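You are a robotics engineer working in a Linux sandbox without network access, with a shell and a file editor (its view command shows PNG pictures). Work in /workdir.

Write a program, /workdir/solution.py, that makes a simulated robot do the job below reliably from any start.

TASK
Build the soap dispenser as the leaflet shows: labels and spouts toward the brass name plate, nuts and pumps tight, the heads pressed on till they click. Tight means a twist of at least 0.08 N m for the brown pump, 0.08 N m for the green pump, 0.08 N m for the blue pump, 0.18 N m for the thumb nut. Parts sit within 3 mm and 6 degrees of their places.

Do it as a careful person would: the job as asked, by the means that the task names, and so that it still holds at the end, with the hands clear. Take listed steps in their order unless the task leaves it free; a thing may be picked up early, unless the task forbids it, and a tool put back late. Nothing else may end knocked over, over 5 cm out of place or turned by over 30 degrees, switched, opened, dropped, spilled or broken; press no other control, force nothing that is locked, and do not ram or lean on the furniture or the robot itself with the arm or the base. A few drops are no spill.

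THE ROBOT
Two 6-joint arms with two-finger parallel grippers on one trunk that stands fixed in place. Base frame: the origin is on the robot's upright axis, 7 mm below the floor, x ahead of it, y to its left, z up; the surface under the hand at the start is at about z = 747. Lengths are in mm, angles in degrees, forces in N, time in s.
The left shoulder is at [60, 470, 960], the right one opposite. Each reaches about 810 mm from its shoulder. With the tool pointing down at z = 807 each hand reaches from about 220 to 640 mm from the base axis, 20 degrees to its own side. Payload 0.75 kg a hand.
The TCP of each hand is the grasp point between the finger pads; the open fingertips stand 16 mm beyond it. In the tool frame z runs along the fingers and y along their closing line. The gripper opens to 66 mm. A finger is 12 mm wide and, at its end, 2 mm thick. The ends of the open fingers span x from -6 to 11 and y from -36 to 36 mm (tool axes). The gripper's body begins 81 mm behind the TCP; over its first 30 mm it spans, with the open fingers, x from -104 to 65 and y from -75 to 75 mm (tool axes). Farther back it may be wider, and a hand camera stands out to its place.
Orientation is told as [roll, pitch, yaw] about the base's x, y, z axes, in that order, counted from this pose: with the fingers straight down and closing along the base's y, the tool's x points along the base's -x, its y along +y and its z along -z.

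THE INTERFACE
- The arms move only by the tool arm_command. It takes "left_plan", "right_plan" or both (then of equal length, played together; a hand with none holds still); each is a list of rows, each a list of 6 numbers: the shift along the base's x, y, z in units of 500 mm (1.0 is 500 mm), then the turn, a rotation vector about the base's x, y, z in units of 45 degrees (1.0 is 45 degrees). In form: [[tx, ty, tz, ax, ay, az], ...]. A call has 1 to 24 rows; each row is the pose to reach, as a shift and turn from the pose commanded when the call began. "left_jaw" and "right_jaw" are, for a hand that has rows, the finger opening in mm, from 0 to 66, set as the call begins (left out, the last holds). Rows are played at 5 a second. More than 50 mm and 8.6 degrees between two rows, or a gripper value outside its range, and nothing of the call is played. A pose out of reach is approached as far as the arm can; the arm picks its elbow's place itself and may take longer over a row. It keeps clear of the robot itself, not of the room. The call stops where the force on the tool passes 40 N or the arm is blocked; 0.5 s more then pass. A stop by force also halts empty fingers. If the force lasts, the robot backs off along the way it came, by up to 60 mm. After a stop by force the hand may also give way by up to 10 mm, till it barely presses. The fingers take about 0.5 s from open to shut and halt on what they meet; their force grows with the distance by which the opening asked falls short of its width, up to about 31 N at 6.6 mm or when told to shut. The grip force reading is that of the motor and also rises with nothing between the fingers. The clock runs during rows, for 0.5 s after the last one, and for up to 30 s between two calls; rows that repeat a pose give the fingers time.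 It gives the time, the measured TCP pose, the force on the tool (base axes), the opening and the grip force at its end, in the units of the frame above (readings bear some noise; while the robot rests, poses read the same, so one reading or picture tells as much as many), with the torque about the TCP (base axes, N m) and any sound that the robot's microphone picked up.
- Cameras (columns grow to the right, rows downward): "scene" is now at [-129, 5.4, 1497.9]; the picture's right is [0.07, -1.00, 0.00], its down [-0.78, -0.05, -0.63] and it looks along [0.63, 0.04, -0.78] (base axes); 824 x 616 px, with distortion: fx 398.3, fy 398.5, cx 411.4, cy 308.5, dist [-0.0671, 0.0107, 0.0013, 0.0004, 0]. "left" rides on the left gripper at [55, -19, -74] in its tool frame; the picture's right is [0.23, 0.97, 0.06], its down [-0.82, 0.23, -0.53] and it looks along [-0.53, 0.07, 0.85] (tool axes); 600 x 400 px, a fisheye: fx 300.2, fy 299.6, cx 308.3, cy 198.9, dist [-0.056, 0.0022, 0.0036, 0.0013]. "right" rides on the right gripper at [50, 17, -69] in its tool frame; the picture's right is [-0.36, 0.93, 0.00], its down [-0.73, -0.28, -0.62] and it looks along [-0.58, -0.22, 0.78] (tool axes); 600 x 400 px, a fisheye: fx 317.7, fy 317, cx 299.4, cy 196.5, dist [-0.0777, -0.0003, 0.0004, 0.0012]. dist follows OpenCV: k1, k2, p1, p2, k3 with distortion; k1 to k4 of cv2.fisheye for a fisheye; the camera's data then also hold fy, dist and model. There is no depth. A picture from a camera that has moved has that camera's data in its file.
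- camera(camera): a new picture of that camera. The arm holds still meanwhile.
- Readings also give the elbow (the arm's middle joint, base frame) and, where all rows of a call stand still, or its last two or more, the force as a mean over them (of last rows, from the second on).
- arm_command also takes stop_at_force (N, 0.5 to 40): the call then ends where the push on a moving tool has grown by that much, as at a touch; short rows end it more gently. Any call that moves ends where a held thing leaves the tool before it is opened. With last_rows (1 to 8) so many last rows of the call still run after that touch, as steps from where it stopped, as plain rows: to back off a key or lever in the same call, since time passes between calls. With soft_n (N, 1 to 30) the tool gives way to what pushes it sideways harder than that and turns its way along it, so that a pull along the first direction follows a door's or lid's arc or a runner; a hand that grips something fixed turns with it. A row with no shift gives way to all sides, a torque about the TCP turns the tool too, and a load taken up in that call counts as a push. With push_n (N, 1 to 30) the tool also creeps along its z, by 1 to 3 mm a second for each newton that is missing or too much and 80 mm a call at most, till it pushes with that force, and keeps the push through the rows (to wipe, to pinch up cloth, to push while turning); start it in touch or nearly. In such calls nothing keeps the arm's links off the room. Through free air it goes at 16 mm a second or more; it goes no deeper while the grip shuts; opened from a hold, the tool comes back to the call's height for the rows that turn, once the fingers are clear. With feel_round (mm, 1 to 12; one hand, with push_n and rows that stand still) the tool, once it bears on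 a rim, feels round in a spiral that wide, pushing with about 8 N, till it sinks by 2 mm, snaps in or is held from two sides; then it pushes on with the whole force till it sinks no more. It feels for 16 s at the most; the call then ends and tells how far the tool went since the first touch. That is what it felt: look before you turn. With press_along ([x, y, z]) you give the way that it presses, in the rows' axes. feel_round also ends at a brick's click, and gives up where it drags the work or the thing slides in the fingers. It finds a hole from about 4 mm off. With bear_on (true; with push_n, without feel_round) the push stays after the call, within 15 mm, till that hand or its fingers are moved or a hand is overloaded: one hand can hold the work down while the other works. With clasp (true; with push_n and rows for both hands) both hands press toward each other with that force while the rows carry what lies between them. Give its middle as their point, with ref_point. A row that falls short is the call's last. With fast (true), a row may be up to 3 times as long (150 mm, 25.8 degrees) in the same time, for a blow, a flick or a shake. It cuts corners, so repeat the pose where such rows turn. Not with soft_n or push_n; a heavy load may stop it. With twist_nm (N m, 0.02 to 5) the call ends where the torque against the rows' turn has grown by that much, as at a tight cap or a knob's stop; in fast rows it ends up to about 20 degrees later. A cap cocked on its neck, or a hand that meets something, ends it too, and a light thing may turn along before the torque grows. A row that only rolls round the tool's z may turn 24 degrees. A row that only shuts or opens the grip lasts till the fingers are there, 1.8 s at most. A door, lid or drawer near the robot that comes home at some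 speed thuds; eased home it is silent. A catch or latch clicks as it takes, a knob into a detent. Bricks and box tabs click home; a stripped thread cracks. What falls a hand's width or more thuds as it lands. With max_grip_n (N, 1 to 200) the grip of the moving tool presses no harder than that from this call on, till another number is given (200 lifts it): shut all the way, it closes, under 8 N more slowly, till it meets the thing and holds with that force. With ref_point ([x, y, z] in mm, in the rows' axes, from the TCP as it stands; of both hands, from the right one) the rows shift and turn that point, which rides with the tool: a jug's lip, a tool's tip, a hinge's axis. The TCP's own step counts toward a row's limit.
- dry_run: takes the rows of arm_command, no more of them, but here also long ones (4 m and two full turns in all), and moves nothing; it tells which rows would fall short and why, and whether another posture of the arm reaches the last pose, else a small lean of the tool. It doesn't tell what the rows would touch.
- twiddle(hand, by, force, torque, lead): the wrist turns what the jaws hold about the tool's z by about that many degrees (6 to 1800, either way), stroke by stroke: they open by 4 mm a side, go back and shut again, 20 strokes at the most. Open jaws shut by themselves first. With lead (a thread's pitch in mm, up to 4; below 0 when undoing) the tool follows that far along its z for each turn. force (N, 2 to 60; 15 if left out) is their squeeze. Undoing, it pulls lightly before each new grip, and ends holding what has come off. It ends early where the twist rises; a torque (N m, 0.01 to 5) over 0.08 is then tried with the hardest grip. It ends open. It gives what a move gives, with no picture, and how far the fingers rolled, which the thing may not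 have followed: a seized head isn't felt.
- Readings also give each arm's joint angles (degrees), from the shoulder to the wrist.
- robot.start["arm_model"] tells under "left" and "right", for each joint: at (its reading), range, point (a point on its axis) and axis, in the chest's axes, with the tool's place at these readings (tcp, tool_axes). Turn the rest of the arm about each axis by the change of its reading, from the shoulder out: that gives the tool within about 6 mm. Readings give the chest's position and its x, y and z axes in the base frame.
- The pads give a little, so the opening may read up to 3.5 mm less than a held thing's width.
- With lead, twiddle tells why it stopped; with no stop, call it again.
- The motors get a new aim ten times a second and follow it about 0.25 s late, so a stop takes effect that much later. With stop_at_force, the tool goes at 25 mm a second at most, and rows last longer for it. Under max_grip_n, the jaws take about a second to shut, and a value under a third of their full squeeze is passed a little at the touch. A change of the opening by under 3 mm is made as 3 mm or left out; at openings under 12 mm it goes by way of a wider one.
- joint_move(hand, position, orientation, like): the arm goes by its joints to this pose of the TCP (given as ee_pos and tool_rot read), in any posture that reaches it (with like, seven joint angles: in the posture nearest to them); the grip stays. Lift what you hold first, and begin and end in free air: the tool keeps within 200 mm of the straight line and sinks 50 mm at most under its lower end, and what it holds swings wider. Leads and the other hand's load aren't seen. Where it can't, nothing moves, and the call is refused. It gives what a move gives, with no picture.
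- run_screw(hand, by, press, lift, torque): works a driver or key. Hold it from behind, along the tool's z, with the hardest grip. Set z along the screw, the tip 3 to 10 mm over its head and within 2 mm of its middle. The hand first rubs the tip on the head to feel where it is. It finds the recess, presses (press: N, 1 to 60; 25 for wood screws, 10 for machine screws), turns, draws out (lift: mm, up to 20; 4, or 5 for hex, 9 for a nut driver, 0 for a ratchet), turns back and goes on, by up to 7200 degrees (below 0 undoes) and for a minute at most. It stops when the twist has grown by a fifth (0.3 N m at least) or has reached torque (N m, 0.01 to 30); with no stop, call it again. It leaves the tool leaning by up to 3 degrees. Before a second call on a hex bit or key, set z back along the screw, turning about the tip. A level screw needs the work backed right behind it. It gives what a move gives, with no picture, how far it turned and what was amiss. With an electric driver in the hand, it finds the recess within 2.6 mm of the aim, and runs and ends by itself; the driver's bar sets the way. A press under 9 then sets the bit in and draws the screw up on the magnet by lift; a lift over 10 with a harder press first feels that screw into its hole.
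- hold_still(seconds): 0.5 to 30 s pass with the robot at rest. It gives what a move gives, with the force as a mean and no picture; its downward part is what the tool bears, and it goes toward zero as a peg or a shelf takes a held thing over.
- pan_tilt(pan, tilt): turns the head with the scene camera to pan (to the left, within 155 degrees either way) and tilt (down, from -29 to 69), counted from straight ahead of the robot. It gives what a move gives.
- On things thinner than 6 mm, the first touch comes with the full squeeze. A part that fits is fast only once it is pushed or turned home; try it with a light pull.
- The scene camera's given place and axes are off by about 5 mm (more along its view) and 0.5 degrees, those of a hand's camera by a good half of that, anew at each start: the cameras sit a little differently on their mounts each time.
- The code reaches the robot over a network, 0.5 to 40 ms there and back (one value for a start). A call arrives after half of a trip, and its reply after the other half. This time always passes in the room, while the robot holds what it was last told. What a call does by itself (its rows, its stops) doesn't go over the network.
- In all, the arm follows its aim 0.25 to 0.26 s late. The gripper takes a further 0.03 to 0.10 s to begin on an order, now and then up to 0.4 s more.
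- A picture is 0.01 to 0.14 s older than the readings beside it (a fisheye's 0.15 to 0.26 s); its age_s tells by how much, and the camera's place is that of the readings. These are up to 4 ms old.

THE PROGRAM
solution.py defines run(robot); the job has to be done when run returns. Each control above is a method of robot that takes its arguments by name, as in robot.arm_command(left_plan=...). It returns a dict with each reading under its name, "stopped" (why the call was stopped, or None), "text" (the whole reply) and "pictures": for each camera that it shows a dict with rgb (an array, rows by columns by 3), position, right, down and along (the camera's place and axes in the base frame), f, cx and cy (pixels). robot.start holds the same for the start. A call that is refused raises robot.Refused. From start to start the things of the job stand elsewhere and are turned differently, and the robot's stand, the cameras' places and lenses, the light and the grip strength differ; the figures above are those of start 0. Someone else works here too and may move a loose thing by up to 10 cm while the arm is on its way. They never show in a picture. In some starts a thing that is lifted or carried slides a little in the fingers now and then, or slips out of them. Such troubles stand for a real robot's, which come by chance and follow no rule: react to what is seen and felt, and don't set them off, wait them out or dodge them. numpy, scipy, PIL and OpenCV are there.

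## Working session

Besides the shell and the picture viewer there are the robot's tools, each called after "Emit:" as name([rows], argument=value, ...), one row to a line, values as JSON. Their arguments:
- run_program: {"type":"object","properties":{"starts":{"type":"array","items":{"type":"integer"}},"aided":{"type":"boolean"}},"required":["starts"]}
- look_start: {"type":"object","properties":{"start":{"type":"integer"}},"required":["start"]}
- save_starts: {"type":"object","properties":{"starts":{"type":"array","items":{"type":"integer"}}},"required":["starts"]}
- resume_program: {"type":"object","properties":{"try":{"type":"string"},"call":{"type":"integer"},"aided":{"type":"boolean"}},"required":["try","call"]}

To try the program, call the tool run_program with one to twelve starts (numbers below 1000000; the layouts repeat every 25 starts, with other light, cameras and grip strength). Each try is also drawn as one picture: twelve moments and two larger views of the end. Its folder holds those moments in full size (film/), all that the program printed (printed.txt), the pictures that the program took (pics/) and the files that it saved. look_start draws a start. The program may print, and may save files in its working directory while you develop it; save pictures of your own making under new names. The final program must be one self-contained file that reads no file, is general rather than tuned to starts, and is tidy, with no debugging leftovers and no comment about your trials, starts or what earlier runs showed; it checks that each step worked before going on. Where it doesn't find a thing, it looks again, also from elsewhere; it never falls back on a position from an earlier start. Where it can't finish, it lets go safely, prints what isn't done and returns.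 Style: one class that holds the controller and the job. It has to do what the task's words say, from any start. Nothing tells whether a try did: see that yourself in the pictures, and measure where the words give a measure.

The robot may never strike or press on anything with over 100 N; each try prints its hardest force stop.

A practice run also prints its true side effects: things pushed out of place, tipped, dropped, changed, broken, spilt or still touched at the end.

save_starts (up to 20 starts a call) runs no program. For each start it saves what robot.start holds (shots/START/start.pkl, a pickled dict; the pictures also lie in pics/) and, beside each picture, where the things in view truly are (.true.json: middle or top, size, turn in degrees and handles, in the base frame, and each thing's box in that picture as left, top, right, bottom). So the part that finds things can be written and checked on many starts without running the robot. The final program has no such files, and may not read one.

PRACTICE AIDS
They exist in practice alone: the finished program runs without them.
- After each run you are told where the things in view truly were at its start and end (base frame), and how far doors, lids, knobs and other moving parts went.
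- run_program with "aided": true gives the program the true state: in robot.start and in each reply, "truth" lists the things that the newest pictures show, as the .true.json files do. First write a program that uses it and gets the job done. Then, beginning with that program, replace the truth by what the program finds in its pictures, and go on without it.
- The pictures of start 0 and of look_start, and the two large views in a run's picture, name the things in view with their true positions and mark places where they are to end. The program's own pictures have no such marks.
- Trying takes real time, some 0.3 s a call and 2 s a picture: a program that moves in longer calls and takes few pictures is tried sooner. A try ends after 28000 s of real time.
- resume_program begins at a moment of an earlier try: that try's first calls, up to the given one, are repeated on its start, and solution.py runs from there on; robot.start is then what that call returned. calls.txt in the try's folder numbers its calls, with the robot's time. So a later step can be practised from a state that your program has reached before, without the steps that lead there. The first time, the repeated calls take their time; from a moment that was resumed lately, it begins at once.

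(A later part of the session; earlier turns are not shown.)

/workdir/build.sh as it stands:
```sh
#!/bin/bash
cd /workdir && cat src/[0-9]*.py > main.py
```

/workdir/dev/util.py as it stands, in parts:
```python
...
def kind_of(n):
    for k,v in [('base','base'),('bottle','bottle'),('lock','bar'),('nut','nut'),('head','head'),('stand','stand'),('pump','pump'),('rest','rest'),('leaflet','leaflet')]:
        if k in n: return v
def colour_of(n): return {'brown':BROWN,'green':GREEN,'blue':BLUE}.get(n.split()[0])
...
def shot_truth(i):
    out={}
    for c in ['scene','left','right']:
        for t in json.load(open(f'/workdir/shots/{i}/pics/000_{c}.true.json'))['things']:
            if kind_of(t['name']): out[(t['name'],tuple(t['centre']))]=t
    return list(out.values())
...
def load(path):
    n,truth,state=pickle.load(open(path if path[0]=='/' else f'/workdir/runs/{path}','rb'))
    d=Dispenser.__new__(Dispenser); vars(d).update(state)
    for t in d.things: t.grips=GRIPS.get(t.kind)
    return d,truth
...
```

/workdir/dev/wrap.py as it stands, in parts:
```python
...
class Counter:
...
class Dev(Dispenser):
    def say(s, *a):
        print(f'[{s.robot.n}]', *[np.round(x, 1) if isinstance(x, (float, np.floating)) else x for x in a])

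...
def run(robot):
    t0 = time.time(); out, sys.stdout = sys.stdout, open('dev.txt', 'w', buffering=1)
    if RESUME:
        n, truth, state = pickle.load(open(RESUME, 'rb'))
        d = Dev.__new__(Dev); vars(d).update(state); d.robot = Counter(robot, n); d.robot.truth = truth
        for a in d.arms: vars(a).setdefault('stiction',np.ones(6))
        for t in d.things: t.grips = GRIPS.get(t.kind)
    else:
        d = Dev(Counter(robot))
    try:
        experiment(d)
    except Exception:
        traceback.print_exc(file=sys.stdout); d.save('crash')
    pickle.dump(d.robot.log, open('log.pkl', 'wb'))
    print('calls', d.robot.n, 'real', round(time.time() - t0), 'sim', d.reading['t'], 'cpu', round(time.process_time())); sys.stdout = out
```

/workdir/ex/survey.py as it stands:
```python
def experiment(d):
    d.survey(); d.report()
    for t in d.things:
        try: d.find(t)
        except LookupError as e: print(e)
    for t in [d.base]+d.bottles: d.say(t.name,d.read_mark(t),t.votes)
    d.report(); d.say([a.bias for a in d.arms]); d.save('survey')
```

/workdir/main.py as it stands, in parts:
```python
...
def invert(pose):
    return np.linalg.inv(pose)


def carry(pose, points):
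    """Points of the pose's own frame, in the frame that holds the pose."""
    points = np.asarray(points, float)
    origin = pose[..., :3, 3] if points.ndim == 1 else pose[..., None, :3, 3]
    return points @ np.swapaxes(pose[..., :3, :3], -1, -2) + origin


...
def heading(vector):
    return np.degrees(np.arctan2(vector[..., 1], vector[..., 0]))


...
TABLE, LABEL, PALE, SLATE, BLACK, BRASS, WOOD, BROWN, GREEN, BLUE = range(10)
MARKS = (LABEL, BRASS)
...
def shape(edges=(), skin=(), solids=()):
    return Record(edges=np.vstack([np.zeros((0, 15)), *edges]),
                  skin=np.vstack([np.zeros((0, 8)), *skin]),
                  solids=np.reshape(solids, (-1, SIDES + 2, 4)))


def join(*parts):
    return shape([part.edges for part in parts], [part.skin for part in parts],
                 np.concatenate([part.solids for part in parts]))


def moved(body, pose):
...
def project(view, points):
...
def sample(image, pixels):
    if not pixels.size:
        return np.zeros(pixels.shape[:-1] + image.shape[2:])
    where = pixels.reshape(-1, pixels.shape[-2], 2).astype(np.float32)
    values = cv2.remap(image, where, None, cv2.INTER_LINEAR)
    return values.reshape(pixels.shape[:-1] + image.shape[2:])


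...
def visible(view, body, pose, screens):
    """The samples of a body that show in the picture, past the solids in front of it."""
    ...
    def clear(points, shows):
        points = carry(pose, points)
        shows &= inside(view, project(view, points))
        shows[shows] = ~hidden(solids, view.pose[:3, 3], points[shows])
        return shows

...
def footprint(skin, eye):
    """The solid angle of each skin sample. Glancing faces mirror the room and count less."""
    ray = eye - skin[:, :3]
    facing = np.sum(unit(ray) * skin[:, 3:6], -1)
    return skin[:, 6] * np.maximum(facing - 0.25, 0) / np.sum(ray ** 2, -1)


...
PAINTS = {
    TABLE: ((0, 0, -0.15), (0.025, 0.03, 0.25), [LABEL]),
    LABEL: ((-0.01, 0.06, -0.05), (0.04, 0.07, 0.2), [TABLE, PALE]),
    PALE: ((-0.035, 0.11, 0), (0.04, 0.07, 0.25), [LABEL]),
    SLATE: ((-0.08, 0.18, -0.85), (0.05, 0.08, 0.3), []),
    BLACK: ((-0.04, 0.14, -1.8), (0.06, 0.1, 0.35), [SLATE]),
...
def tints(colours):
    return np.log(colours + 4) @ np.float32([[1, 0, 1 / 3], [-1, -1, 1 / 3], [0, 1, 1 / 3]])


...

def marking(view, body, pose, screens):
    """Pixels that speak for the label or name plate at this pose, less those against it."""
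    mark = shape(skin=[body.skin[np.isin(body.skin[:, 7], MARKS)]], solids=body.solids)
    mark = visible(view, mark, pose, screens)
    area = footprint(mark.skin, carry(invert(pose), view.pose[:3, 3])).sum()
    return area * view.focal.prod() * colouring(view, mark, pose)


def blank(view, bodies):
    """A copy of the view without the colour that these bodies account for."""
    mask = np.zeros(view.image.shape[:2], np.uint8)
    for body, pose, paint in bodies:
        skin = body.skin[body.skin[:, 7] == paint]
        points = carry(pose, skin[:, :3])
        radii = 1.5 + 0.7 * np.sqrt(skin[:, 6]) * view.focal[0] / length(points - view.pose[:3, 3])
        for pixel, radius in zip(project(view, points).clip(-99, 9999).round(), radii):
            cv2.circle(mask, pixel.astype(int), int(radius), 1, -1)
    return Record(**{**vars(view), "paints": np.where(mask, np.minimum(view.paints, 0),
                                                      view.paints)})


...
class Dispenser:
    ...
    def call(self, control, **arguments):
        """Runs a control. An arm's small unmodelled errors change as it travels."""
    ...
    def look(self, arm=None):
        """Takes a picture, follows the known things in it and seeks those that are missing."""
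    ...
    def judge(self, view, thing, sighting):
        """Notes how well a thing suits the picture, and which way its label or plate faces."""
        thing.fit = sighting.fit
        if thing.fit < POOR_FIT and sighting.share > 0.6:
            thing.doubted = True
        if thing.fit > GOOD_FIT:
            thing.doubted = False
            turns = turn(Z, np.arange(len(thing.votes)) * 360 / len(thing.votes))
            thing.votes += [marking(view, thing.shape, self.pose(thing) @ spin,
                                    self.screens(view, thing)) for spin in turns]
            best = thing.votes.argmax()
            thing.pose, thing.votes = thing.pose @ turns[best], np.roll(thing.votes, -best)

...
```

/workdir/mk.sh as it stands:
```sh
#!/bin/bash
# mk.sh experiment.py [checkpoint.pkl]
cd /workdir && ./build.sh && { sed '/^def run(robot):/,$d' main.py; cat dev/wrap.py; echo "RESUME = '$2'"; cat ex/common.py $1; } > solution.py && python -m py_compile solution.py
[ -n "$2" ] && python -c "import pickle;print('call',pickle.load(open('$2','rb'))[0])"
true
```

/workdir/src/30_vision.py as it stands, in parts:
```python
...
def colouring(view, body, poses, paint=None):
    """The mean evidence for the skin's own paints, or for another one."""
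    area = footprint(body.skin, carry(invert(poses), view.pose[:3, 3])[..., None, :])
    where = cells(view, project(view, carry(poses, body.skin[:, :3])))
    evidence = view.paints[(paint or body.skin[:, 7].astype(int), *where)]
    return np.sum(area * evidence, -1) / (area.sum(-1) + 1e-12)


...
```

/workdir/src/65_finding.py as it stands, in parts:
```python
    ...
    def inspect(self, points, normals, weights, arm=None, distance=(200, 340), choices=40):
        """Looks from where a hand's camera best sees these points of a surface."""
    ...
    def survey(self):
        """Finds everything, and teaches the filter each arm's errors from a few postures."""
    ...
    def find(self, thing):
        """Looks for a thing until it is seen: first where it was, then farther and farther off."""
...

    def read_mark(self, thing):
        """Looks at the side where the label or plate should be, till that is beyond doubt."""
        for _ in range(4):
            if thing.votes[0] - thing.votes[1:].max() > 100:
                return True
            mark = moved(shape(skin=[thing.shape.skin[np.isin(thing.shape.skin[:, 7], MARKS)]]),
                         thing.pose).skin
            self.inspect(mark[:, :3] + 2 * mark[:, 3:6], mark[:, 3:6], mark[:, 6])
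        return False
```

View /workdir/v/a.png

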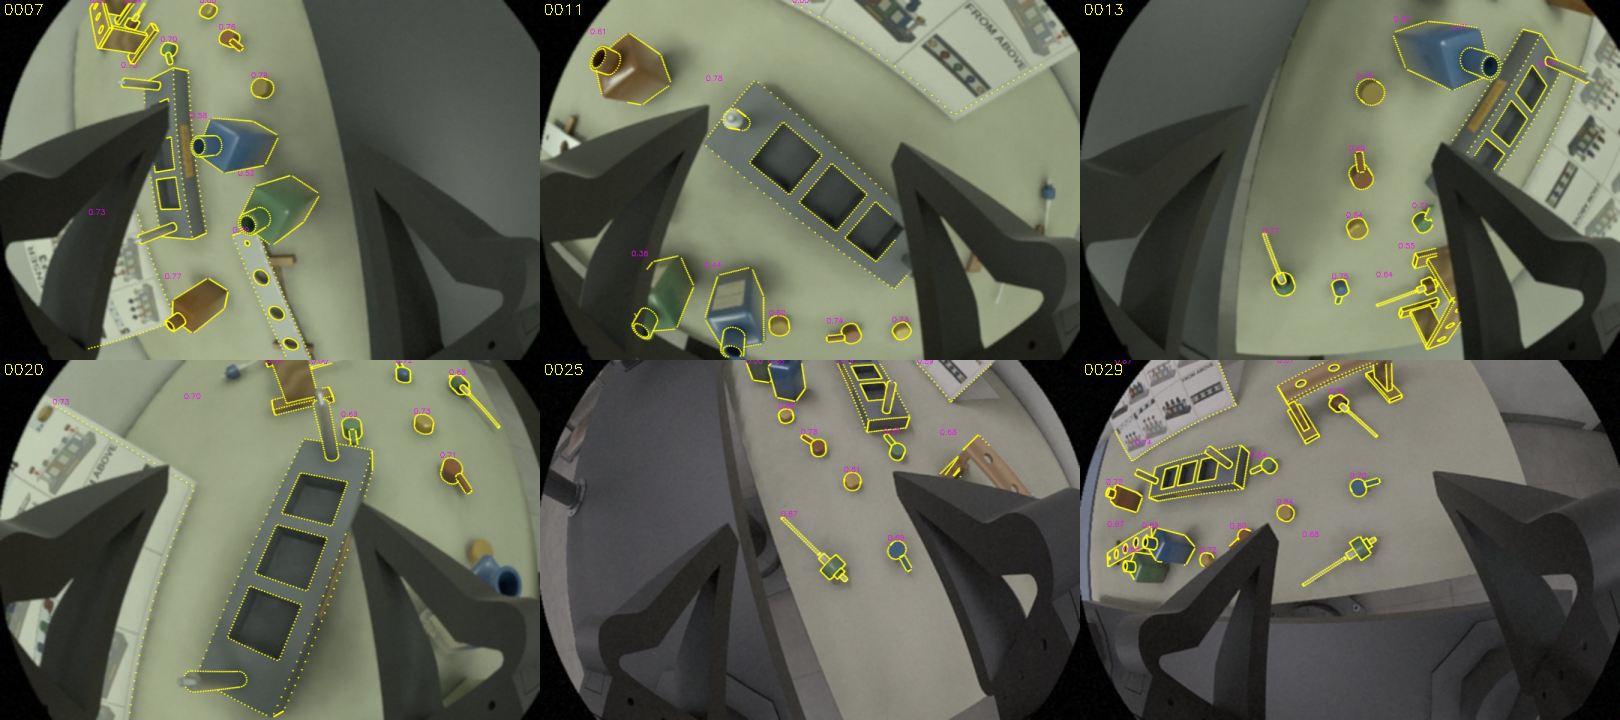

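```bash
cd /workdir && cat runs/025_start6/pics/009_left.json | head -c 600; echo; python - <<'EOF'
def sub(p,a,b):
    s=open(p).read(); assert s.count(a)==1,(p,a,s.count(a)); open(p,'w').write(s.replace(a,b))
s=open('src/30_vision.py').read()
old=s[s.index('def marking('):s.index('def blank(')]
new='''def marking(view, body, paint, pose, screens):
    """Pixels that speak for the label or name plate at this pose; negative if against it.

    The mark is told by how its hue differs from that of the face around it.
    """
    face = shape(skin=[body.skin[body.skin[:, 4] == -1]], solids=body.solids)
    face = visible(view, face, pose, screens).skin
    mark, around = face[np.isin(face[:, 7], MARKS)], face[face[:, 7] == paint]
    if min(len(mark), len(around)) < 6:
        return 0
    hues = [np.median(tints(sample(view.image, project(view, carry(pose, part[:, :3])))), 0)[:2]
            for part in (mark, around)]
    expected = np.subtract(PAINTS[int(mark[0, 7])][0], PAINTS[paint][0])[:2]
    contrast = (hues[0] - hues[1]) @ expected / (expected @ expected)
    area = footprint(mark, carry(invert(pose), view.pose[:3, 3])).sum() * view.focal.prod()
    LOG.append((paint, pose, area, contrast))
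    return area * np.clip(4 * contrast - 1.2, -1, 1)


LOG = []
'''
open('src/30_vision.py','w').write(s.replace(old,new))
sub('src/55_seeing.py','marking(view, thing.shape, self.pose(thing) @ spin,','marking(view, thing.shape, thing.paint, self.pose(thing) @ spin,')
EOF
./build.sh; cat >> dev/util.py <<'EOF'
def picture(f):
    p=json.load(open(f[:-3]+'json')); p['rgb']=cv2.imread(f)[...,::-1].copy(); return p
class Replay:
    """serves the logged replies and pictures of a run"""
    def __init__(s,run):
        s.log=pickle.load(open(f'/workdir/runs/{run}/log.pkl','rb')); s.pics=sorted(f for f in glob.glob(f'/workdir/runs/{run}/pics/*.png') if '/000_' not in f)
        s.pics.sort(key=lambda f:int(os.path.basename(f).split('_')[0]))
        n=int(run.split('start')[1]); f=f'/workdir/runs/{run}/start.pkl'
        s.start=pickle.load(open(f if os.path.exists(f) else f'/workdir/shots/{n}/start.pkl','rb')); s.i=s.j=0
    def __getattr__(s,name):
        def f(**k):
            n,nm,kk,o=s.log[s.i]; s.i+=1
            if nm=='camera': o=dict(o,pictures={kk['camera']:picture(s.pics[s.j])}); s.j+=1
            return o
        return f
def replay(run,cls=Dispenser,d=None,upto=1e9):
    r=Replay(run)
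    if d is None: d=cls(r)
    d.robot=r
    while r.i<len(r.log) and r.log[r.i][0]<=upto:
        n,nm,k,o=r.log[r.i]; r.n=n
        if nm=='camera': d.look({a.name:a for a in d.arms}.get(k['camera']))
        else: d.call(nm)
    return d
EOF
cd dev; cat > t18.py <<'EOF'
from util import *
import main
for n in range(1,7):
    main.LOG.clear(); t0=time.time(); d=replay(f'025_start{n}'); T=shot_truth(n)
    R={}
    for paint,pose,area,c in main.LOG:
        u=[u for u in T if (kind_of(u['name'])=='base' if paint==SLATE else kind_of(u['name'])=='bottle' and colour_of(u['name'])==paint)][0]
        ok=abs((heading(pose[:3,0])-u['yaw']+180)%360-180)<20
        if area>25: R.setdefault((paint,ok),[]).append(c)
    print(n,round(time.time()-t0),' '.join(f"{k[0]}{'+' if k[1] else '-'}:{min(v):.2f}..{max(v):.2f}" for k,v in sorted(R.items())))
EOF
python t18.py
```

```text
{"position": [119.6, 119.2, 1072.5], "right": [-0.8878, 0.2031, -0.4128], "down": [0.1384, 0.9737, 0.1812], "along": [0.4387, 0.1037, -0.8926], "f": 314.8, "cx": 318.0, "cy": 212.0, "fy": 314.2, "dist": [-0.0637, -0.0138, 0.0041, 0.0007], "model": "fisheye", "age_s": 0.208}
1 16 3+:0.69..1.06 7-:-0.68..-0.18 7+:0.48..0.67 8-:-0.31..-0.31 8+:0.72..0.72 9-:-0.84..-0.05 9+:0.30..0.43
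2 25 3-:-0.02..-0.00 3+:0.53..0.82 7-:-0.17..-0.09 7+:0.58..0.77 8-:-0.26..-0.08 8+:0.56..0.76 9-:-0.33..-0.21 9+:0.37..0.40
3 17 3+:0.63..1.06 7-:-0.46..-0.28 7+:0.38..0.71 8-:-0.52..-0.03 8+:0.36..0.95 9-:-0.52..0.07 9+:0.16..0.64
4 16 3-:-0.01..0.02 3+:0.91..0.96 7-:-0.31..-0.13 7+:0.31..0.73 8-:-0.41..0.02 8+:0.36..0.55 9-:-0.54..0.08
5 16 3+:0.63..1.05 7-:-0.32..-0.32 7+:0.35..0.68 8-:-0.39..-0.10 8+:0.53..0.53 9-:-0.47..-0.24 9+:0.18..0.18
6 18 3+:0.68..0.99 7-:-0.43..0.08 7+:0.49..0.49 8-:-0.46..0.25 9-:-0.66..-0.18
```

```bash
cd /workdir && cat > dev/ed.py <<'EOF'
def sub(p,a,b):
    p='/workdir/'+p; s=open(p).read(); assert s.count(a)==1,(p,a,s.count(a)); open(p,'w').write(s.replace(a,b))
def between(p,a,b,new):
    p='/workdir/'+p; s=open(p).read(); i=s.index(a); j=s.index(b,i+1) if b else len(s); open(p,'w').write(s[:i]+new+s[j:])
EOF
PYTHONPATH=dev python - <<'EOF'
from ed import *
between('src/30_vision.py','def marking(','def blank(','''def marking(view, body, paint, pose, screens):
    """Pixels that speak for the label or name plate at this pose; negative if against it.

    The mark is told by its paint, or by how its hue differs from the face around it.
    """
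    face = shape(skin=[body.skin[body.skin[:, 4] == -1]], solids=body.solids)
    face = visible(view, face, pose, screens).skin
    mark, around = face[np.isin(face[:, 7], MARKS)], face[face[:, 7] == paint]
    if min(len(mark), len(around)) < 6:
        return 0
    hues = [np.median(tints(sample(view.image, project(view, carry(pose, part[:, :3])))), 0)[:2]
            for part in (mark, around)]
    expected = np.subtract(PAINTS[int(mark[0, 7])][0], PAINTS[paint][0])[:2]
    contrast = (hues[0] - hues[1]) @ expected / (expected @ expected)
    area = footprint(mark, carry(invert(pose), view.pose[:3, 3])).sum() * view.focal.prod()
    return area * np.clip(4 * contrast - 1.2, colouring(view, shape(skin=[mark]), pose), 1)


''')
between('src/65_finding.py','    def read_mark(',None,'''    def read_mark(self, thing):
        """Looks at the side where the label or plate should be, till that is beyond doubt."""
        for attempt in range(8):
            if thing.votes[0] - thing.votes[1:].max(initial=0 if attempt < 3 else -np.inf) > 100:
                return
            self.find(thing)
            mark = moved(shape(skin=[thing.shape.skin[np.isin(thing.shape.skin[:, 7], MARKS)]]),
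                         thing.pose).skin
            self.inspect(mark[:, :3] + 2 * mark[:, 3:6], mark[:, 3:6], mark[:, 6])
        raise LookupError(f"the front of the {thing.name} can't be made out")
''')
sub('ex/survey.py',"d.say(t.name,d.read_mark(t),t.votes)","d.read_mark(t); d.say('  mark',t.name,t.votes)")
sub('dev/wrap.py',"        d = Dev(Counter(robot))","        d = Dev(Counter(robot)); pickle.dump(robot.start, open('start.pkl', 'wb'))")
EOF
./mk.sh ex/survey.py
```

```text
(no output)
```

Emit:
run_program(starts=[6,7,8,9,10,11,12,13,14,15,16,17], aided=true)

```text
start 6: the program ran to its end; ended at 117 s after 50 calls; force stops 0; side effects: none; picture: runs/026_start6/film.png
truly, at the start (base frame, mm): dispenser base middle [461.0, 60.0, 801.0], turned -96.0 degrees; brown bottle middle [456.0, 310.0, 801.0], turned 151.0 degrees; green bottle middle [269.0, 164.0, 801.0], turned 140.0 degrees; blue bottle middle [307.0, 82.0, 801.0], turned 139.0 degrees; lock bar middle [328.0, 327.0, 757.0], turned -81.0 degrees; brown pump middle [518.0, -288.0, 756.0], turned -145.0 degrees; brown pump head middle [309.0, -74.0, 750.0], turned -147.0 degrees; green pump middle [257.0, -247.0, 756.0], turned 118.0 degrees; green pump head middle [439.0, -117.0, 750.0], turned -166.0 degrees; blue pump middle [662.0, -320.0, 756.0], turned -136.0 degrees; blue pump head middle [377.0, -298.0, 750.0], turned 12.0 degrees; thumb nut middle [280.0, 12.0, 748.0], turned 90.0 degrees; thumb nut middle [347.0, -161.0, 748.0], turned -51.0 degrees; bar rest middle [323.0, 324.0, 747.0], turned -91.0 degrees; pump stand middle [561.0, -273.0, 795.0], turned -66.0 degrees; leaflet middle [713.0, 189.0, 873.0], turned -87.0 degrees
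truly, at the end (base frame, mm): dispenser base middle [461.0, 60.0, 801.0], turned -96.0 degrees; brown bottle middle [456.0, 310.0, 801.0], turned 151.0 degrees; green bottle middle [269.0, 164.0, 801.0], turned 140.0 degrees; blue bottle middle [307.0, 82.0, 801.0], turned 139.0 degrees; lock bar middle [328.0, 327.0, 757.0], turned -81.0 degrees; brown pump middle [518.0, -288.0, 756.0], turned -145.0 degrees; brown pump head middle [309.0, -74.0, 750.0], turned -147.0 degrees; green pump middle [257.0, -247.0, 756.0], turned 118.0 degrees; green pump head middle [439.0, -117.0, 750.0], turned -166.0 degrees; blue pump middle [662.0, -320.0, 756.0], turned -136.0 degrees; blue pump head middle [377.0, -298.0, 750.0], turned 12.0 degrees; thumb nut middle [280.0, 12.0, 748.0], turned 90.0 degrees; thumb nut middle [347.0, -161.0, 748.0], turned -51.0 degrees; bar rest middle [323.0, 324.0, 747.0], turned -91.0 degrees; leaflet middle [713.0, 189.0, 873.0], turned -87.0 degrees

start 7: the program ran to its end; ended at 138 s after 56 calls; force stops 0; side effects: none; picture: runs/026_start7/film.png
truly, at the start (base frame, mm): dispenser base middle [543.0, -98.0, 791.0], turned 120.0 degrees; brown bottle middle [291.0, -90.0, 791.0], turned -151.0 degrees; green bottle middle [584.0, 334.0, 791.0], turned -74.0 degrees; blue bottle middle [486.0, 326.0, 791.0], turned 19.0 degrees; lock bar middle [302.0, 187.0, 747.0], turned 101.0 degrees; brown pump middle [273.0, -302.0, 746.0], turned 83.0 degrees; brown pump head middle [436.0, -288.0, 740.0], turned -137.0 degrees; green pump middle [501.0, -266.0, 746.0], turned 43.0 degrees; green pump head middle [390.0, -566.0, 740.0], turned -55.0 degrees; blue pump middle [315.0, -257.0, 746.0],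 turned -113.0 degrees; blue pump head middle [329.0, -532.0, 740.0], turned 90.0 degrees; thumb nut middle [370.0, -81.0, 738.0], turned 75.0 degrees; thumb nut middle [371.0, -242.0, 738.0], turned 6.0 degrees; bar rest middle [303.0, 182.0, 737.0], turned -77.0 degrees; pump stand middle [541.0, -446.0, 785.0], turned -39.0 degrees
truly, at the end (base frame, mm): dispenser base middle [543.0, -98.0, 791.0], turned 120.0 degrees; brown bottle middle [291.0, -90.0, 791.0], turned -151.0 degrees; green bottle middle [584.0, 334.0, 791.0], turned -74.0 degrees; blue bottle middle [486.0, 326.0, 791.0], turned 19.0 degrees; lock bar middle [302.0, 187.0, 747.0], turned 101.0 degrees; brown pump middle [273.0, -302.0, 746.0], turned 83.0 degrees; brown pump head middle [436.0, -288.0, 740.0], turned -137.0 degrees; green pump middle [501.0, -266.0, 746.0], turned 43.0 degrees; green pump head middle [390.0, -566.0, 740.0], turned -55.0 degrees; blue pump middle [315.0, -257.0, 746.0], turned -113.0 degrees; blue pump head middle [329.0, -532.0, 740.0], turned 90.0 degrees; thumb nut middle [370.0, -81.0, 738.0], turned 75.0 degrees; thumb nut middle [371.0, -242.0, 738.0], turned 6.0 degrees; bar rest middle [303.0, 182.0, 737.0], turned -77.0 degrees; pump stand middle [541.0, -446.0, 785.0], turned -39.0 degrees; leaflet middle [771.0, -153.0, 863.0], turned -92.0 degrees

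start 8: the program ran to its end; ended at 110 s after 47 calls; force stops 0; side effects: none; picture: runs/026_start8/film.png
truly, at the start (base frame, mm): dispenser base middle [486.0, -59.0, 810.0], turned 64.0 degrees; brown bottle middle [493.0, 192.0, 811.0], turned -149.0 degrees; green bottle middle [553.0, 468.0, 811.0], turned -26.0 degrees; blue bottle middle [453.0, 457.0, 811.0], turned -110.0 degrees; lock bar middle [295.0, 250.0, 767.0], turned -104.0 degrees; brown pump middle [428.0, -510.0, 766.0], turned 134.0 degrees; brown pump head middle [344.0, -127.0, 760.0], turned 28.0 degrees; green pump middle [500.0, -500.0, 766.0], turned -14.0 degrees; green pump head middle [367.0, -303.0, 760.0], turned -107.0 degrees; blue pump middle [620.0, -461.0, 766.0], turned 69.0 degrees; blue pump head middle [276.0, -22.0, 760.0], turned 125.0 degrees; thumb nut middle [313.0, -389.0, 758.0], turned -168.0 degrees; thumb nut middle [333.0, -208.0, 758.0], turned -26.0 degrees; bar rest middle [299.0, 251.0, 757.0], turned -117.0 degrees; pump stand middle [521.0, -355.0, 805.0], turned -68.0 degrees
truly, at the end (base frame, mm): dispenser base middle [486.0, -59.0, 810.0], turned 64.0 degrees; brown bottle middle [493.0, 192.0, 811.0], turned -149.0 degrees; green bottle middle [553.0, 468.0, 811.0], turned -26.0 degrees; blue bottle middle [453.0, 457.0, 811.0], turned -110.0 degrees; lock bar middle [295.0, 250.0, 767.0], turned -104.0 degrees; brown pump middle [428.0, -510.0, 766.0], turned 134.0 degrees; brown pump head middle [344.0, -127.0, 760.0], turned 28.0 degrees; green pump middle [500.0, -500.0, 766.0], turned -14.0 degrees; green pump head middle [367.0, -303.0, 760.0], turned -107.0 degrees; blue pump middle [620.0, -461.0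, 766.0], turned 69.0 degrees; blue pump head middle [276.0, -22.0, 760.0], turned 125.0 degrees; thumb nut middle [313.0, -389.0, 758.0], turned -168.0 degrees; thumb nut middle [333.0, -208.0, 758.0], turned -26.0 degrees; bar rest middle [299.0, 251.0, 757.0], turned -117.0 degrees; coffee spoon middle [274.0, 861.0, 766.0], turned -87.0 degrees; pump stand middle [521.0, -355.0, 805.0], turned -68.0 degrees

start 9: the program ran to its end; ended at 120 s after 49 calls; force stops 0; side effects: none; picture: runs/026_start9/film.png
truly, at the start (base frame, mm): dispenser base middle [459.0, 173.0, 806.0], turned 160.0 degrees; brown bottle middle [530.0, 461.0, 806.0], turned 79.0 degrees; green bottle middle [373.0, 319.0, 806.0], turned 58.0 degrees; blue bottle middle [469.0, 302.0, 806.0], turned 97.0 degrees; lock bar middle [277.0, 366.0, 762.0], turned 80.0 degrees; brown pump middle [344.0, 89.0, 761.0], turned -59.0 degrees; brown pump head middle [263.0, -306.0, 755.0], turned -68.0 degrees; green pump middle [447.0, -381.0, 761.0], turned -81.0 degrees; green pump head middle [309.0, -15.0, 755.0], turned 52.0 degrees; blue pump middle [549.0, 22.0, 761.0], turned -146.0 degrees; blue pump head middle [297.0, -98.0, 755.0], turned -127.0 degrees; thumb nut middle [404.0, -70.0, 753.0], turned 137.0 degrees; thumb nut middle [230.0, 161.0, 753.0], turned 24.0 degrees; bar rest middle [281.0, 368.0, 752.0], turned -104.0 degrees; pump stand middle [544.0, -248.0, 800.0], turned -34.0 degrees
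truly, at the end (base frame, mm): dispenser base middle [459.0, 173.0, 806.0], turned 160.0 degrees; brown bottle middle [530.0, 461.0, 806.0], turned 79.0 degrees; green bottle middle [373.0, 319.0, 806.0], turned 58.0 degrees; blue bottle middle [469.0, 302.0, 806.0], turned 97.0 degrees; lock bar middle [277.0, 366.0, 762.0], turned 80.0 degrees; brown pump middle [344.0, 89.0, 761.0], turned -59.0 degrees; brown pump head middle [263.0, -306.0, 755.0], turned -68.0 degrees; green pump middle [447.0, -381.0, 761.0], turned -81.0 degrees; green pump head middle [309.0, -15.0, 755.0], turned 52.0 degrees; blue pump middle [549.0, 22.0, 761.0], turned -146.0 degrees; blue pump head middle [297.0, -98.0, 755.0], turned -127.0 degrees; thumb nut middle [404.0, -70.0, 753.0], turned 137.0 degrees; thumb nut middle [230.0, 161.0, 753.0], turned 24.0 degrees; leaflet middle [763.0, 160.0, 878.0], turned -96.0 degrees; bar rest middle [281.0, 368.0, 752.0], turned -104.0 degrees

start 10: the program ran to its end; ended at 112 s after 44 calls; force stops 0; side effects: none; picture: runs/026_start10/film.png
truly, at the start (base frame, mm): dispenser base middle [439.0, -3.0, 798.0], turned -114.0 degrees; brown bottle middle [325.0, 539.0, 798.0], turned 49.0 degrees; green bottle middle [428.0, 308.0, 798.0], turned -149.0 degrees; blue bottle middle [527.0, 260.0, 798.0], turned -101.0 degrees; lock bar middle [237.0, 299.0, 754.0], turned -79.0 degrees; brown pump middle [603.0, 152.0, 753.0], turned -128.0 degrees; brown pump head middle [468.0, -281.0, 747.0], turned -4.0 degrees; green pump middle [457.0, -175.0, 753.0], turned 39.0 degrees; green pump head middle [423.0, -373.0, 747.0], turned 156.0 degrees; blue pump middle [356.0, -284.0, 753.0], turned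 80.0 degrees; blue pump head middle [577.0, 5.0, 747.0], turned -160.0 degrees; thumb nut middle [568.0, -114.0, 745.0], turned -45.0 degrees; thumb nut middle [310.0, -127.0, 745.0], turned -13.0 degrees; pump stand middle [605.0, -283.0, 792.0], turned -105.0 degrees; green tea carton middle [217.0, 945.0, 771.0], turned -74.0 degrees; coffee spoon middle [109.0, 896.0, 753.0], turned -78.0 degrees
truly, at the end (base frame, mm): dispenser base middle [439.0, -3.0, 798.0], turned -114.0 degrees; brown bottle middle [325.0, 539.0, 798.0], turned 49.0 degrees; green bottle middle [428.0, 308.0, 798.0], turned -149.0 degrees; blue bottle middle [527.0, 260.0, 798.0], turned -101.0 degrees; lock bar middle [237.0, 299.0, 754.0], turned -79.0 degrees; brown pump middle [603.0, 152.0, 753.0], turned -128.0 degrees; brown pump head middle [468.0, -281.0, 747.0], turned -4.0 degrees; green pump middle [457.0, -175.0, 753.0], turned 39.0 degrees; green pump head middle [423.0, -373.0, 747.0], turned 156.0 degrees; blue pump middle [356.0, -284.0, 753.0], turned 80.0 degrees; blue pump head middle [577.0, 5.0, 747.0], turned -160.0 degrees; thumb nut middle [568.0, -114.0, 745.0], turned -45.0 degrees; thumb nut middle [310.0, -127.0, 745.0], turned -13.0 degrees; bar rest middle [238.0, 304.0, 744.0], turned -73.0 degrees

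start 11: the program ran to its end; ended at 100 s after 41 calls; force stops 0; side effects: none; picture: runs/026_start11/film.png
truly, at the start (base frame, mm): dispenser base middle [427.0, -187.0, 807.0], turned -95.0 degrees; brown bottle middle [558.0, -97.0, 807.0], turned -100.0 degrees; green bottle middle [537.0, 150.0, 807.0], turned 27.0 degrees; blue bottle middle [555.0, 42.0, 807.0], turned 0.0 degrees; lock bar middle [394.0, 188.0, 763.0], turned -104.0 degrees; brown pump middle [497.0, -606.0, 762.0], turned -115.0 degrees; brown pump head middle [225.0, -386.0, 756.0], turned 114.0 degrees; green pump middle [539.0, -512.0, 762.0], turned -92.0 degrees; green pump head middle [220.0, -510.0, 756.0], turned -143.0 degrees; blue pump middle [328.0, -438.0, 762.0], turned 64.0 degrees; blue pump head middle [572.0, -183.0, 756.0], turned -107.0 degrees; thumb nut middle [325.0, -87.0, 754.0], turned 41.0 degrees; thumb nut middle [350.0, -130.0, 754.0], turned 104.0 degrees; pump stand middle [420.0, -507.0, 801.0], turned -106.0 degrees; bar rest middle [397.0, 192.0, 753.0], turned -124.0 degrees; coffee spoon middle [510.0, 756.0, 763.0], turned -104.0 degrees
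truly, at the end (base frame, mm): dispenser base middle [427.0, -187.0, 807.0], turned -95.0 degrees; brown bottle middle [558.0, -97.0, 807.0], turned -100.0 degrees; green bottle middle [537.0, 150.0, 807.0], turned 27.0 degrees; blue bottle middle [555.0, 42.0, 807.0], turned 0.0 degrees; lock bar middle [394.0, 188.0, 763.0], turned -104.0 degrees; brown pump middle [497.0, -606.0, 762.0], turned -115.0 degrees; brown pump head middle [225.0, -386.0, 756.0], turned 114.0 degrees; green pump middle [539.0, -512.0, 762.0], turned -92.0 degrees; green pump head middle [220.0, -510.0, 756.0], turned -143.0 degrees; blue pump middle [328.0, -438.0, 762.0], turned 64.0 degrees; blue pump head middle [572.0, -183.0, 756.0], turned -107.0 degrees; thumb nut middle [325.0, -87.0, 754.0], turned 41.0 degrees; thumb nut middle [350.0, -130.0, 754.0], turned 104.0 degrees; bar rest middle [397.0, 192.0, 753.0], turned -124.0 degrees; leaflet middle [739.0, -281.0, 879.0], turned -106.0 degrees

start 12: the program ran to its end; ended at 112 s after 45 calls; force stops 0; side effects: none; picture: runs/026_start12/film.png
truly, at the start (base frame, mm): dispenser base middle [523.0, 13.0, 800.0], turned -139.0 degrees; brown bottle middle [454.0, 315.0, 801.0], turned 131.0 degrees; green bottle middle [477.0, 214.0, 801.0], turned 100.0 degrees; blue bottle middle [529.0, 496.0, 801.0], turned 164.0 degrees; lock bar middle [334.0, 279.0, 757.0], turned -108.0 degrees; brown pump middle [470.0, -361.0, 756.0], turned -136.0 degrees; brown pump head middle [645.0, -198.0, 750.0], turned -145.0 degrees; green pump middle [291.0, -77.0, 756.0], turned -127.0 degrees; green pump head middle [668.0, -254.0, 750.0], turned -124.0 degrees; blue pump head middle [405.0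, 136.0, 750.0], turned -117.0 degrees; thumb nut middle [363.0, -469.0, 748.0], turned -169.0 degrees; thumb nut middle [346.0, -82.0, 748.0], turned 87.0 degrees; bar rest middle [336.0, 282.0, 747.0], turned -95.0 degrees; pump stand middle [526.0, -302.0, 795.0], turned -103.0 degrees
truly, at the end (base frame, mm): dispenser base middle [523.0, 13.0, 800.0], turned -139.0 degrees; brown bottle middle [454.0, 315.0, 801.0], turned 131.0 degrees; green bottle middle [477.0, 214.0, 801.0], turned 100.0 degrees; blue bottle middle [529.0, 496.0, 801.0], turned 164.0 degrees; lock bar middle [334.0, 279.0, 757.0], turned -108.0 degrees; brown pump middle [470.0, -361.0, 756.0], turned -136.0 degrees; brown pump head middle [645.0, -198.0, 750.0], turned -145.0 degrees; green pump middle [291.0, -77.0, 756.0], turned -127.0 degrees; green pump head middle [668.0, -254.0, 750.0], turned -124.0 degrees; blue pump middle [628.0, -372.0, 756.0], turned 49.0 degrees; blue pump head middle [405.0, 136.0, 750.0], turned -117.0 degrees; thumb nut middle [363.0, -469.0, 748.0], turned -169.0 degrees; thumb nut middle [346.0, -82.0, 748.0], turned 87.0 degrees; leaflet middle [768.0, 56.0, 872.0], turned -79.0 degrees; bar rest middle [336.0, 282.0, 747.0], turned -95.0 degrees; pump stand middle [526.0, -302.0, 795.0], turned -103.0 degrees

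start 13: the program ran to its end; ended at 120 s after 48 calls; force stops 0; side effects: none; picture: runs/026_start13/film.png
truly, at the start (base frame, mm): dispenser base middle [460.0, 57.0, 810.0], turned 10.0 degrees; brown bottle middle [525.0, 184.0, 811.0], turned 177.0 degrees; green bottle middle [420.0, 382.0, 811.0], turned -120.0 degrees; blue bottle middle [523.0, 277.0, 811.0], turned -96.0 degrees; lock bar middle [289.0, 245.0, 767.0], turned -80.0 degrees; brown pump middle [729.0, -207.0, 766.0], turned 6.0 degrees; brown pump head middle [535.0, -380.0, 760.0], turned 127.0 degrees; green pump middle [692.0, -381.0, 766.0], turned 129.0 degrees; green pump head middle [308.0, -105.0, 760.0], turned -125.0 degrees; blue pump middle [578.0, -296.0, 766.0], turned -20.0 degrees; blue pump head middle [416.0, -254.0, 760.0], turned 89.0 degrees; thumb nut middle [333.0, -368.0, 758.0], turned 175.0 degrees; thumb nut middle [406.0, -113.0, 758.0], turned -115.0 degrees; bar rest middle [292.0, 246.0, 757.0], turned -91.0 degrees; pump stand middle [658.0, -226.0, 805.0], turned -51.0 degrees; leaflet middle [758.0, 167.0, 882.0], turned -71.0 degrees
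truly, at the end (base frame, mm): dispenser base middle [460.0, 57.0, 810.0], turned 10.0 degrees; brown bottle middle [525.0, 184.0, 811.0], turned 177.0 degrees; green bottle middle [420.0, 382.0, 811.0], turned -120.0 degrees; blue bottle middle [523.0, 277.0, 811.0], turned -96.0 degrees; lock bar middle [289.0, 245.0, 767.0], turned -80.0 degrees; brown pump middle [729.0, -207.0, 766.0], turned 6.0 degrees; brown pump head middle [535.0, -380.0, 760.0], turned 127.0 degrees; green pump middle [692.0, -381.0, 766.0], turned 129.0 degrees; green pump head middle [308.0, -105.0, 760.0], turned -125.0 degrees; blue pump middle [578.0, -296.0, 766.0], turned -20.0 degrees; blue pump head middle [416.0, -254.0, 760.0], turned 89.0 degrees; thumb nut middle [333.0, -368.0, 758.0], turned 175.0 degrees; thumb nut middle [406.0, -113.0, 758.0], turned -115.0 degrees; bar rest middle [292.0, 246.0, 757.0], turned -91.0 degrees

start 14: the program ran to its end; ended at 129 s after 50 calls; force stops 0; side effects: none; picture: runs/026_start14/film.png
truly, at the start (base frame, mm): dispenser base middle [500.0, 146.0, 800.0], turned -95.0 degrees; brown bottle middle [524.0, 345.0, 800.0], turned 85.0 degrees; green bottle middle [600.0, 183.0, 800.0], turned -126.0 degrees; blue bottle middle [595.0, 376.0, 800.0], turned 79.0 degrees; lock bar middle [325.0, 423.0, 756.0], turned 106.0 degrees; brown pump middle [500.0, -78.0, 755.0], turned -112.0 degrees; brown pump head middle [345.0, -110.0, 749.0], turned 55.0 degrees; green pump middle [647.0, 69.0, 755.0], turned -66.0 degrees; green pump head middle [301.0, 88.0, 749.0], turned 77.0 degrees; blue pump middle [403.0, 0.0, 755.0], turned -46.0 degrees; blue pump head middle [438.0, -98.0, 749.0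], turned -176.0 degrees; thumb nut middle [273.0, -38.0, 747.0], turned -133.0 degrees; thumb nut middle [302.0, -195.0, 747.0], turned -38.0 degrees; pump stand middle [528.0, -178.0, 794.0], turned -94.0 degrees; bar rest middle [324.0, 421.0, 746.0], turned -100.0 degrees
truly, at the end (base frame, mm): dispenser base middle [500.0, 146.0, 800.0], turned -95.0 degrees; brown bottle middle [524.0, 345.0, 800.0], turned 85.0 degrees; green bottle middle [600.0, 183.0, 800.0], turned -126.0 degrees; blue bottle middle [595.0, 376.0, 800.0], turned 79.0 degrees; lock bar middle [325.0, 423.0, 756.0], turned 106.0 degrees; brown pump middle [500.0, -78.0, 755.0], turned -112.0 degrees; brown pump head middle [345.0, -110.0, 749.0], turned 55.0 degrees; green pump middle [647.0, 69.0, 755.0], turned -66.0 degrees; green pump head middle [301.0, 88.0, 749.0], turned 77.0 degrees; blue pump middle [403.0, 0.0, 755.0], turned -46.0 degrees; blue pump head middle [438.0, -98.0, 749.0], turned -176.0 degrees; thumb nut middle [273.0, -38.0, 747.0], turned -133.0 degrees; thumb nut middle [302.0, -195.0, 747.0], turned -38.0 degrees; leaflet middle [765.0, 133.0, 871.0], turned -82.0 degrees; bar rest middle [324.0, 421.0, 746.0], turned -100.0 degrees

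start 15: the program ran to its end; ended at 102 s after 45 calls; force stops 0; side effects: none; picture: runs/026_start15/film.png
truly, at the start (base frame, mm): dispenser base middle [521.0, -6.0, 801.0], turned 39.0 degrees; brown bottle middle [509.0, 308.0, 801.0], turned 26.0 degrees; green bottle middle [558.0, 166.0, 801.0], turned -127.0 degrees; blue bottle middle [624.0, 336.0, 801.0], turned -12.0 degrees; lock bar middle [331.0, 279.0, 757.0], turned -41.0 degrees; brown pump middle [609.0, -171.0, 756.0], turned -33.0 degrees; brown pump head middle [463.0, -314.0, 750.0], turned 38.0 degrees; green pump middle [406.0, -449.0, 756.0], turned -105.0 degrees; green pump head middle [377.0, -200.0, 750.0], turned 152.0 degrees; blue pump middle [648.0, -439.0, 755.0], turned -79.0 degrees; blue pump head middle [367.0, -350.0, 750.0], turned 72.0 degrees; thumb nut middle [585.0, -471.0, 748.0], turned -152.0 degrees; thumb nut middle [305.0, 84.0, 748.0], turned 147.0 degrees; pump stand middle [611.0, -294.0, 795.0], turned -70.0 degrees; bar rest middle [334.0, 274.0, 747.0], turned -60.0 degrees
truly, at the end (base frame, mm): dispenser base middle [521.0, -6.0, 801.0], turned 39.0 degrees; brown bottle middle [509.0, 308.0, 801.0], turned 26.0 degrees; green bottle middle [558.0, 166.0, 801.0], turned -127.0 degrees; blue bottle middle [624.0, 336.0, 801.0], turned -12.0 degrees; lock bar middle [331.0, 279.0, 757.0], turned -41.0 degrees; brown pump middle [609.0, -171.0, 756.0], turned -33.0 degrees; brown pump head middle [463.0, -314.0, 750.0], turned 38.0 degrees; green pump middle [406.0, -449.0, 756.0], turned -105.0 degrees; green pump head middle [377.0, -200.0, 750.0], turned 152.0 degrees; blue pump middle [648.0, -439.0, 755.0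], turned -79.0 degrees; blue pump head middle [367.0, -350.0, 750.0], turned 72.0 degrees; thumb nut middle [585.0, -471.0, 748.0], turned -152.0 degrees; thumb nut middle [305.0, 84.0, 748.0], turned 147.0 degrees; bar rest middle [334.0, 274.0, 747.0], turned -60.0 degrees; leaflet middle [814.0, -35.0, 873.0], turned -80.0 degrees; pump stand middle [611.0, -294.0, 795.0], turned -70.0 degrees

start 16: the program ran to its end; ended at 123 s after 52 calls; force stops 0; side effects: none; picture: runs/026_start16/film.png
truly, at the start (base frame, mm): dispenser base middle [446.0, 85.0, 806.0], turned -172.0 degrees; brown bottle middle [771.0, 318.0, 806.0], turned 67.0 degrees; green bottle middle [569.0, 339.0, 806.0], turned 128.0 degrees; blue bottle middle [687.0, 230.0, 806.0], turned -17.0 degrees; lock bar middle [454.0, 380.0, 762.0], turned 117.0 degrees; brown pump middle [553.0, -80.0, 761.0], turned 33.0 degrees; brown pump head middle [361.0, -187.0, 755.0], turned 153.0 degrees; green pump middle [536.0, -165.0, 761.0], turned 81.0 degrees; green pump head middle [355.0, -85.0, 755.0], turned -39.0 degrees; blue pump middle [369.0, -321.0, 761.0], turned -162.0 degrees; blue pump head middle [260.0, -154.0, 755.0], turned -44.0 degrees; thumb nut middle [387.0, 187.0, 753.0], turned 24.0 degrees; thumb nut middle [308.0, -35.0, 753.0], turned -16.0 degrees; pump stand middle [495.0, -243.0, 800.0], turned -97.0 degrees; bar rest middle [453.0, 382.0, 752.0], turned -81.0 degrees
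truly, at the end (base frame, mm): dispenser base middle [446.0, 85.0, 806.0], turned -172.0 degrees; brown bottle middle [771.0, 318.0, 806.0], turned 67.0 degrees; green bottle middle [569.0, 339.0, 806.0], turned 128.0 degrees; blue bottle middle [687.0, 230.0, 806.0], turned -17.0 degrees; lock bar middle [454.0, 380.0, 762.0], turned 117.0 degrees; brown pump middle [553.0, -80.0, 761.0], turned 33.0 degrees; brown pump head middle [361.0, -187.0, 755.0], turned 153.0 degrees; green pump middle [536.0, -165.0, 761.0], turned 81.0 degrees; green pump head middle [355.0, -85.0, 755.0], turned -39.0 degrees; blue pump middle [369.0, -321.0, 761.0], turned -162.0 degrees; blue pump head middle [260.0, -154.0, 755.0], turned -44.0 degrees; thumb nut middle [387.0, 187.0, 753.0], turned 24.0 degrees; thumb nut middle [308.0, -35.0, 753.0], turned -16.0 degrees; bar rest middle [453.0, 382.0, 752.0], turned -81.0 degrees; pump stand middle [495.0, -243.0, 800.0], turned -97.0 degrees

start 17: the program ran to its end; ended at 104 s after 45 calls; force stops 0; side effects: none; picture: runs/026_start17/film.png
truly, at the start (base frame, mm): dispenser base middle [380.0, -64.0, 800.0], turned -95.0 degrees; brown bottle middle [300.0, 396.0, 800.0], turned 17.0 degrees; green bottle middle [379.0, 119.0, 800.0], turned 50.0 degrees; blue bottle middle [395.0, 282.0, 800.0], turned -97.0 degrees; lock bar middle [263.0, 206.0, 756.0], turned -93.0 degrees; brown pump middle [286.0, -55.0, 755.0], turned -143.0 degrees; brown pump head middle [265.0, 18.0, 749.0], turned -175.0 degrees; green pump middle [310.0, -314.0, 755.0], turned -73.0 degrees; green pump head middle [472.0, -492.0, 749.0], turned 56.0 degrees; blue pump middle [497.0, -169.0, 755.0],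 turned 78.0 degrees; blue pump head middle [272.0, -189.0, 749.0], turned -154.0 degrees; thumb nut middle [205.0, -163.0, 747.0], turned 162.0 degrees; thumb nut middle [301.0, -395.0, 747.0], turned 6.0 degrees; pump stand middle [503.0, -335.0, 794.0], turned -77.0 degrees; bar rest middle [265.0, 205.0, 746.0], turned -81.0 degrees; leaflet middle [690.0, -18.0, 872.0], turned -89.0 degrees
truly, at the end (base frame, mm): dispenser base middle [380.0, -64.0, 800.0], turned -95.0 degrees; brown bottle middle [300.0, 396.0, 800.0], turned 17.0 degrees; green bottle middle [379.0, 119.0, 800.0], turned 50.0 degrees; blue bottle middle [395.0, 282.0, 800.0], turned -97.0 degrees; lock bar middle [263.0, 206.0, 756.0], turned -93.0 degrees; brown pump middle [286.0, -55.0, 755.0], turned -143.0 degrees; brown pump head middle [265.0, 18.0, 749.0], turned -175.0 degrees; green pump middle [310.0, -314.0, 755.0], turned -73.0 degrees; green pump head middle [472.0, -492.0, 749.0], turned 56.0 degrees; blue pump middle [497.0, -169.0, 755.0], turned 78.0 degrees; blue pump head middle [272.0, -189.0, 749.0], turned -154.0 degrees; thumb nut middle [205.0, -163.0, 747.0], turned 162.0 degrees; thumb nut middle [301.0, -395.0, 747.0], turned 6.0 degrees; bar rest middle [265.0, 205.0, 746.0], turned -81.0 degrees; pump stand middle [503.0, -335.0, 794.0], turned -77.0 degrees
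```

```bash
cd /workdir; for r in runs/026*; do echo $r; grep -vE "^\[[0-9]+\] (left|right|scene) |seek|mark|jump|array|checkpoint" $r/dev.txt | cut -c1-250; done
```

```text
runs/026_start10
[40] errors [] median [-3.79 -0.94 -1.98] lf:[ 7.21  1.97 -0.13  0.06] bar:[-2.87  0.84  0.06  0.59]
[44] errors [] median [-3.56 -1.11 -2.3 ] lf:[ 7.32  2.04 -0.12  0.06] bar:[-2.93  0.18  0.15  0.65]
calls 44 real 133 sim 112.1 cpu 24
runs/026_start11
[38] errors [] median [-1.99  1.86  0.1 ] lf:[ 5.74  0.28 -1.5  -0.39] rP:[-103.97  832.86    0.1     0.  ] bH:[-270.12 -292.22    0.08  -88.28]
[41] errors [] median [-1.96  1.68  0.09] lf:[ 5.63  0.4  -1.55 -0.41] rP:[-103.98  832.86    0.09    0.  ] bH:[-270.16 -291.91    0.07  -88.28]
calls 41 real 119 sim 100.3 cpu 24
runs/026_start12
[39] errors [] median [ 1.64 -0.62 -0.64] lf:[6.76 3.69 0.59 1.44] bB:[ -1.04   1.75   0.   -89.1 ] gH:[ 0.67 -0.54 -0.05 69.05]
[45] errors [] median [ 1.51 -0.8  -0.85] lf:[0.3  1.17 3.44 0.35] gH:[ 0.59 -0.59 -0.11 69.07]
calls 45 real 132 sim 112.4 cpu 24
runs/026_start13
[40] errors [] median [-2.31  0.   -3.42] lf:[ 3.91  1.25  1.26 -0.34] gB:[  0.12   1.12  -0.1  -90.51]
[48] errors [] median [-2.63  0.14 -3.36] lf:[ 3.95  1.15  0.91 -0.18]
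calls 48 real 138 sim 120.3 cpu 26
runs/026_start14
[39] errors [] median [ 2.18  1.24 -2.37] lf:[5.03 0.51 1.62 0.86] rB:[-0.34  0.77 -0.13 89.13]
[50] errors [] median [ 2.16  1.2  -1.95] lf:[4.09 0.34 2.49 0.38]
calls 50 real 130 sim 129.3 cpu 22
runs/026_start15
[40] errors [] median [ 1.99 -2.27 -2.47] lf:[4.48 1.89 0.41 0.25] bar:[-1.22  3.36  0.05 -0.18] gB:[-0.7   2.53 -0.15 -0.66] bB:[-0.23  3.08 -0.07 -0.61]
[45] errors [] median [ 1.81 -1.71 -2.56] lf:[3.98 1.97 0.28 0.68] bar:[-1.12  2.95  0.01 -0.15] gB:[-0.89  2.22  0.06  4.45]
calls 45 real 113 sim 101.7 cpu 18
runs/026_start16
[35] errors ['green pump:MISSING'] median [ 0.29 -3.47 -3.24] lf:[ 3.95 -2.23  0.49  0.32] bar:[ 1.46  2.89 -0.06 -0.16] rB:[-0.42 -0.03 -0.04 90.98]
[52] errors [] median [ 1.16 -3.87 -2.95] lf:[ 3.5  -2.55  0.83  0.07]
calls 52 real 138 sim 123.2 cpu 33
runs/026_start17
[38] errors [] median [ 2.36 -1.43 -3.63] 
[45] errors [] median [ 2.33 -0.97 -3.71] lf:[ 3.05  0.    0.58 -0.3 ]
calls 45 real 116 sim 104.4 cpu 19
runs/026_start6
[35] errors ['blue pump:MISSING'] median [-2.87 -2.22 -1.72] lf:[3.58 0.17 0.42 0.18] gB:[ -1.11   0.65   0.21 -90.6 ]
[50] errors [] median [-2.89 -2.88 -2.1 ] lf:[ 3.08 -0.34  0.5   0.09]
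calls 50 real 140 sim 116.6 cpu 26
runs/026_start7
[38] errors [] median [ 0.48 -2.88 -0.54] lf:[ 4.05 -1.92  1.69  0.44] bB:[   0.62    1.36    0.   -178.01]
[56] errors [] median [ 0.38 -3.27 -0.94] lf:[ 3.85 -1.26  1.71 -0.33] gB:[ 1.65  2.51 -0.01  0.09]
calls 56 real 148 sim 137.7 cpu 29
runs/026_start8
[40] errors [] median [ 3.08  3.   -4.65] lf:[3.19 3.   1.14 0.41] rB:[-1.5   0.91 -0.24 -2.53] gB:[-2.48  2.92  0.   -1.5 ] bB:[-2.19  3.29  0.07  1.12]
[47] errors [] median [ 2.63  3.1  -5.06] lf:[2.92 2.79 0.96 0.55] gB:[-2.36  3.66 -0.08  2.52] bB:[-2.    3.37  0.16  1.54]
calls 47 real 119 sim 109.6 cpu 18
runs/026_start9
[36] errors [] median [-1.3 -0.4 -3.7] lf:[4.26 0.23 0.   0.39] st:[-1.26 -2.83  0.   -0.2 ] rB:[ 0.   -0.11 -0.13 89.36] bB:[ 0.74  0.   -0.26 89.51]
[49] errors [] median [-1.21 -0.24 -3.45] lf:[ 5.16 -6.29  0.83 -0.9 ] st:[ 0.21 -2.66 -0.12 -0.24]
calls 49 real 140 sim 119.8 cpu 28
```

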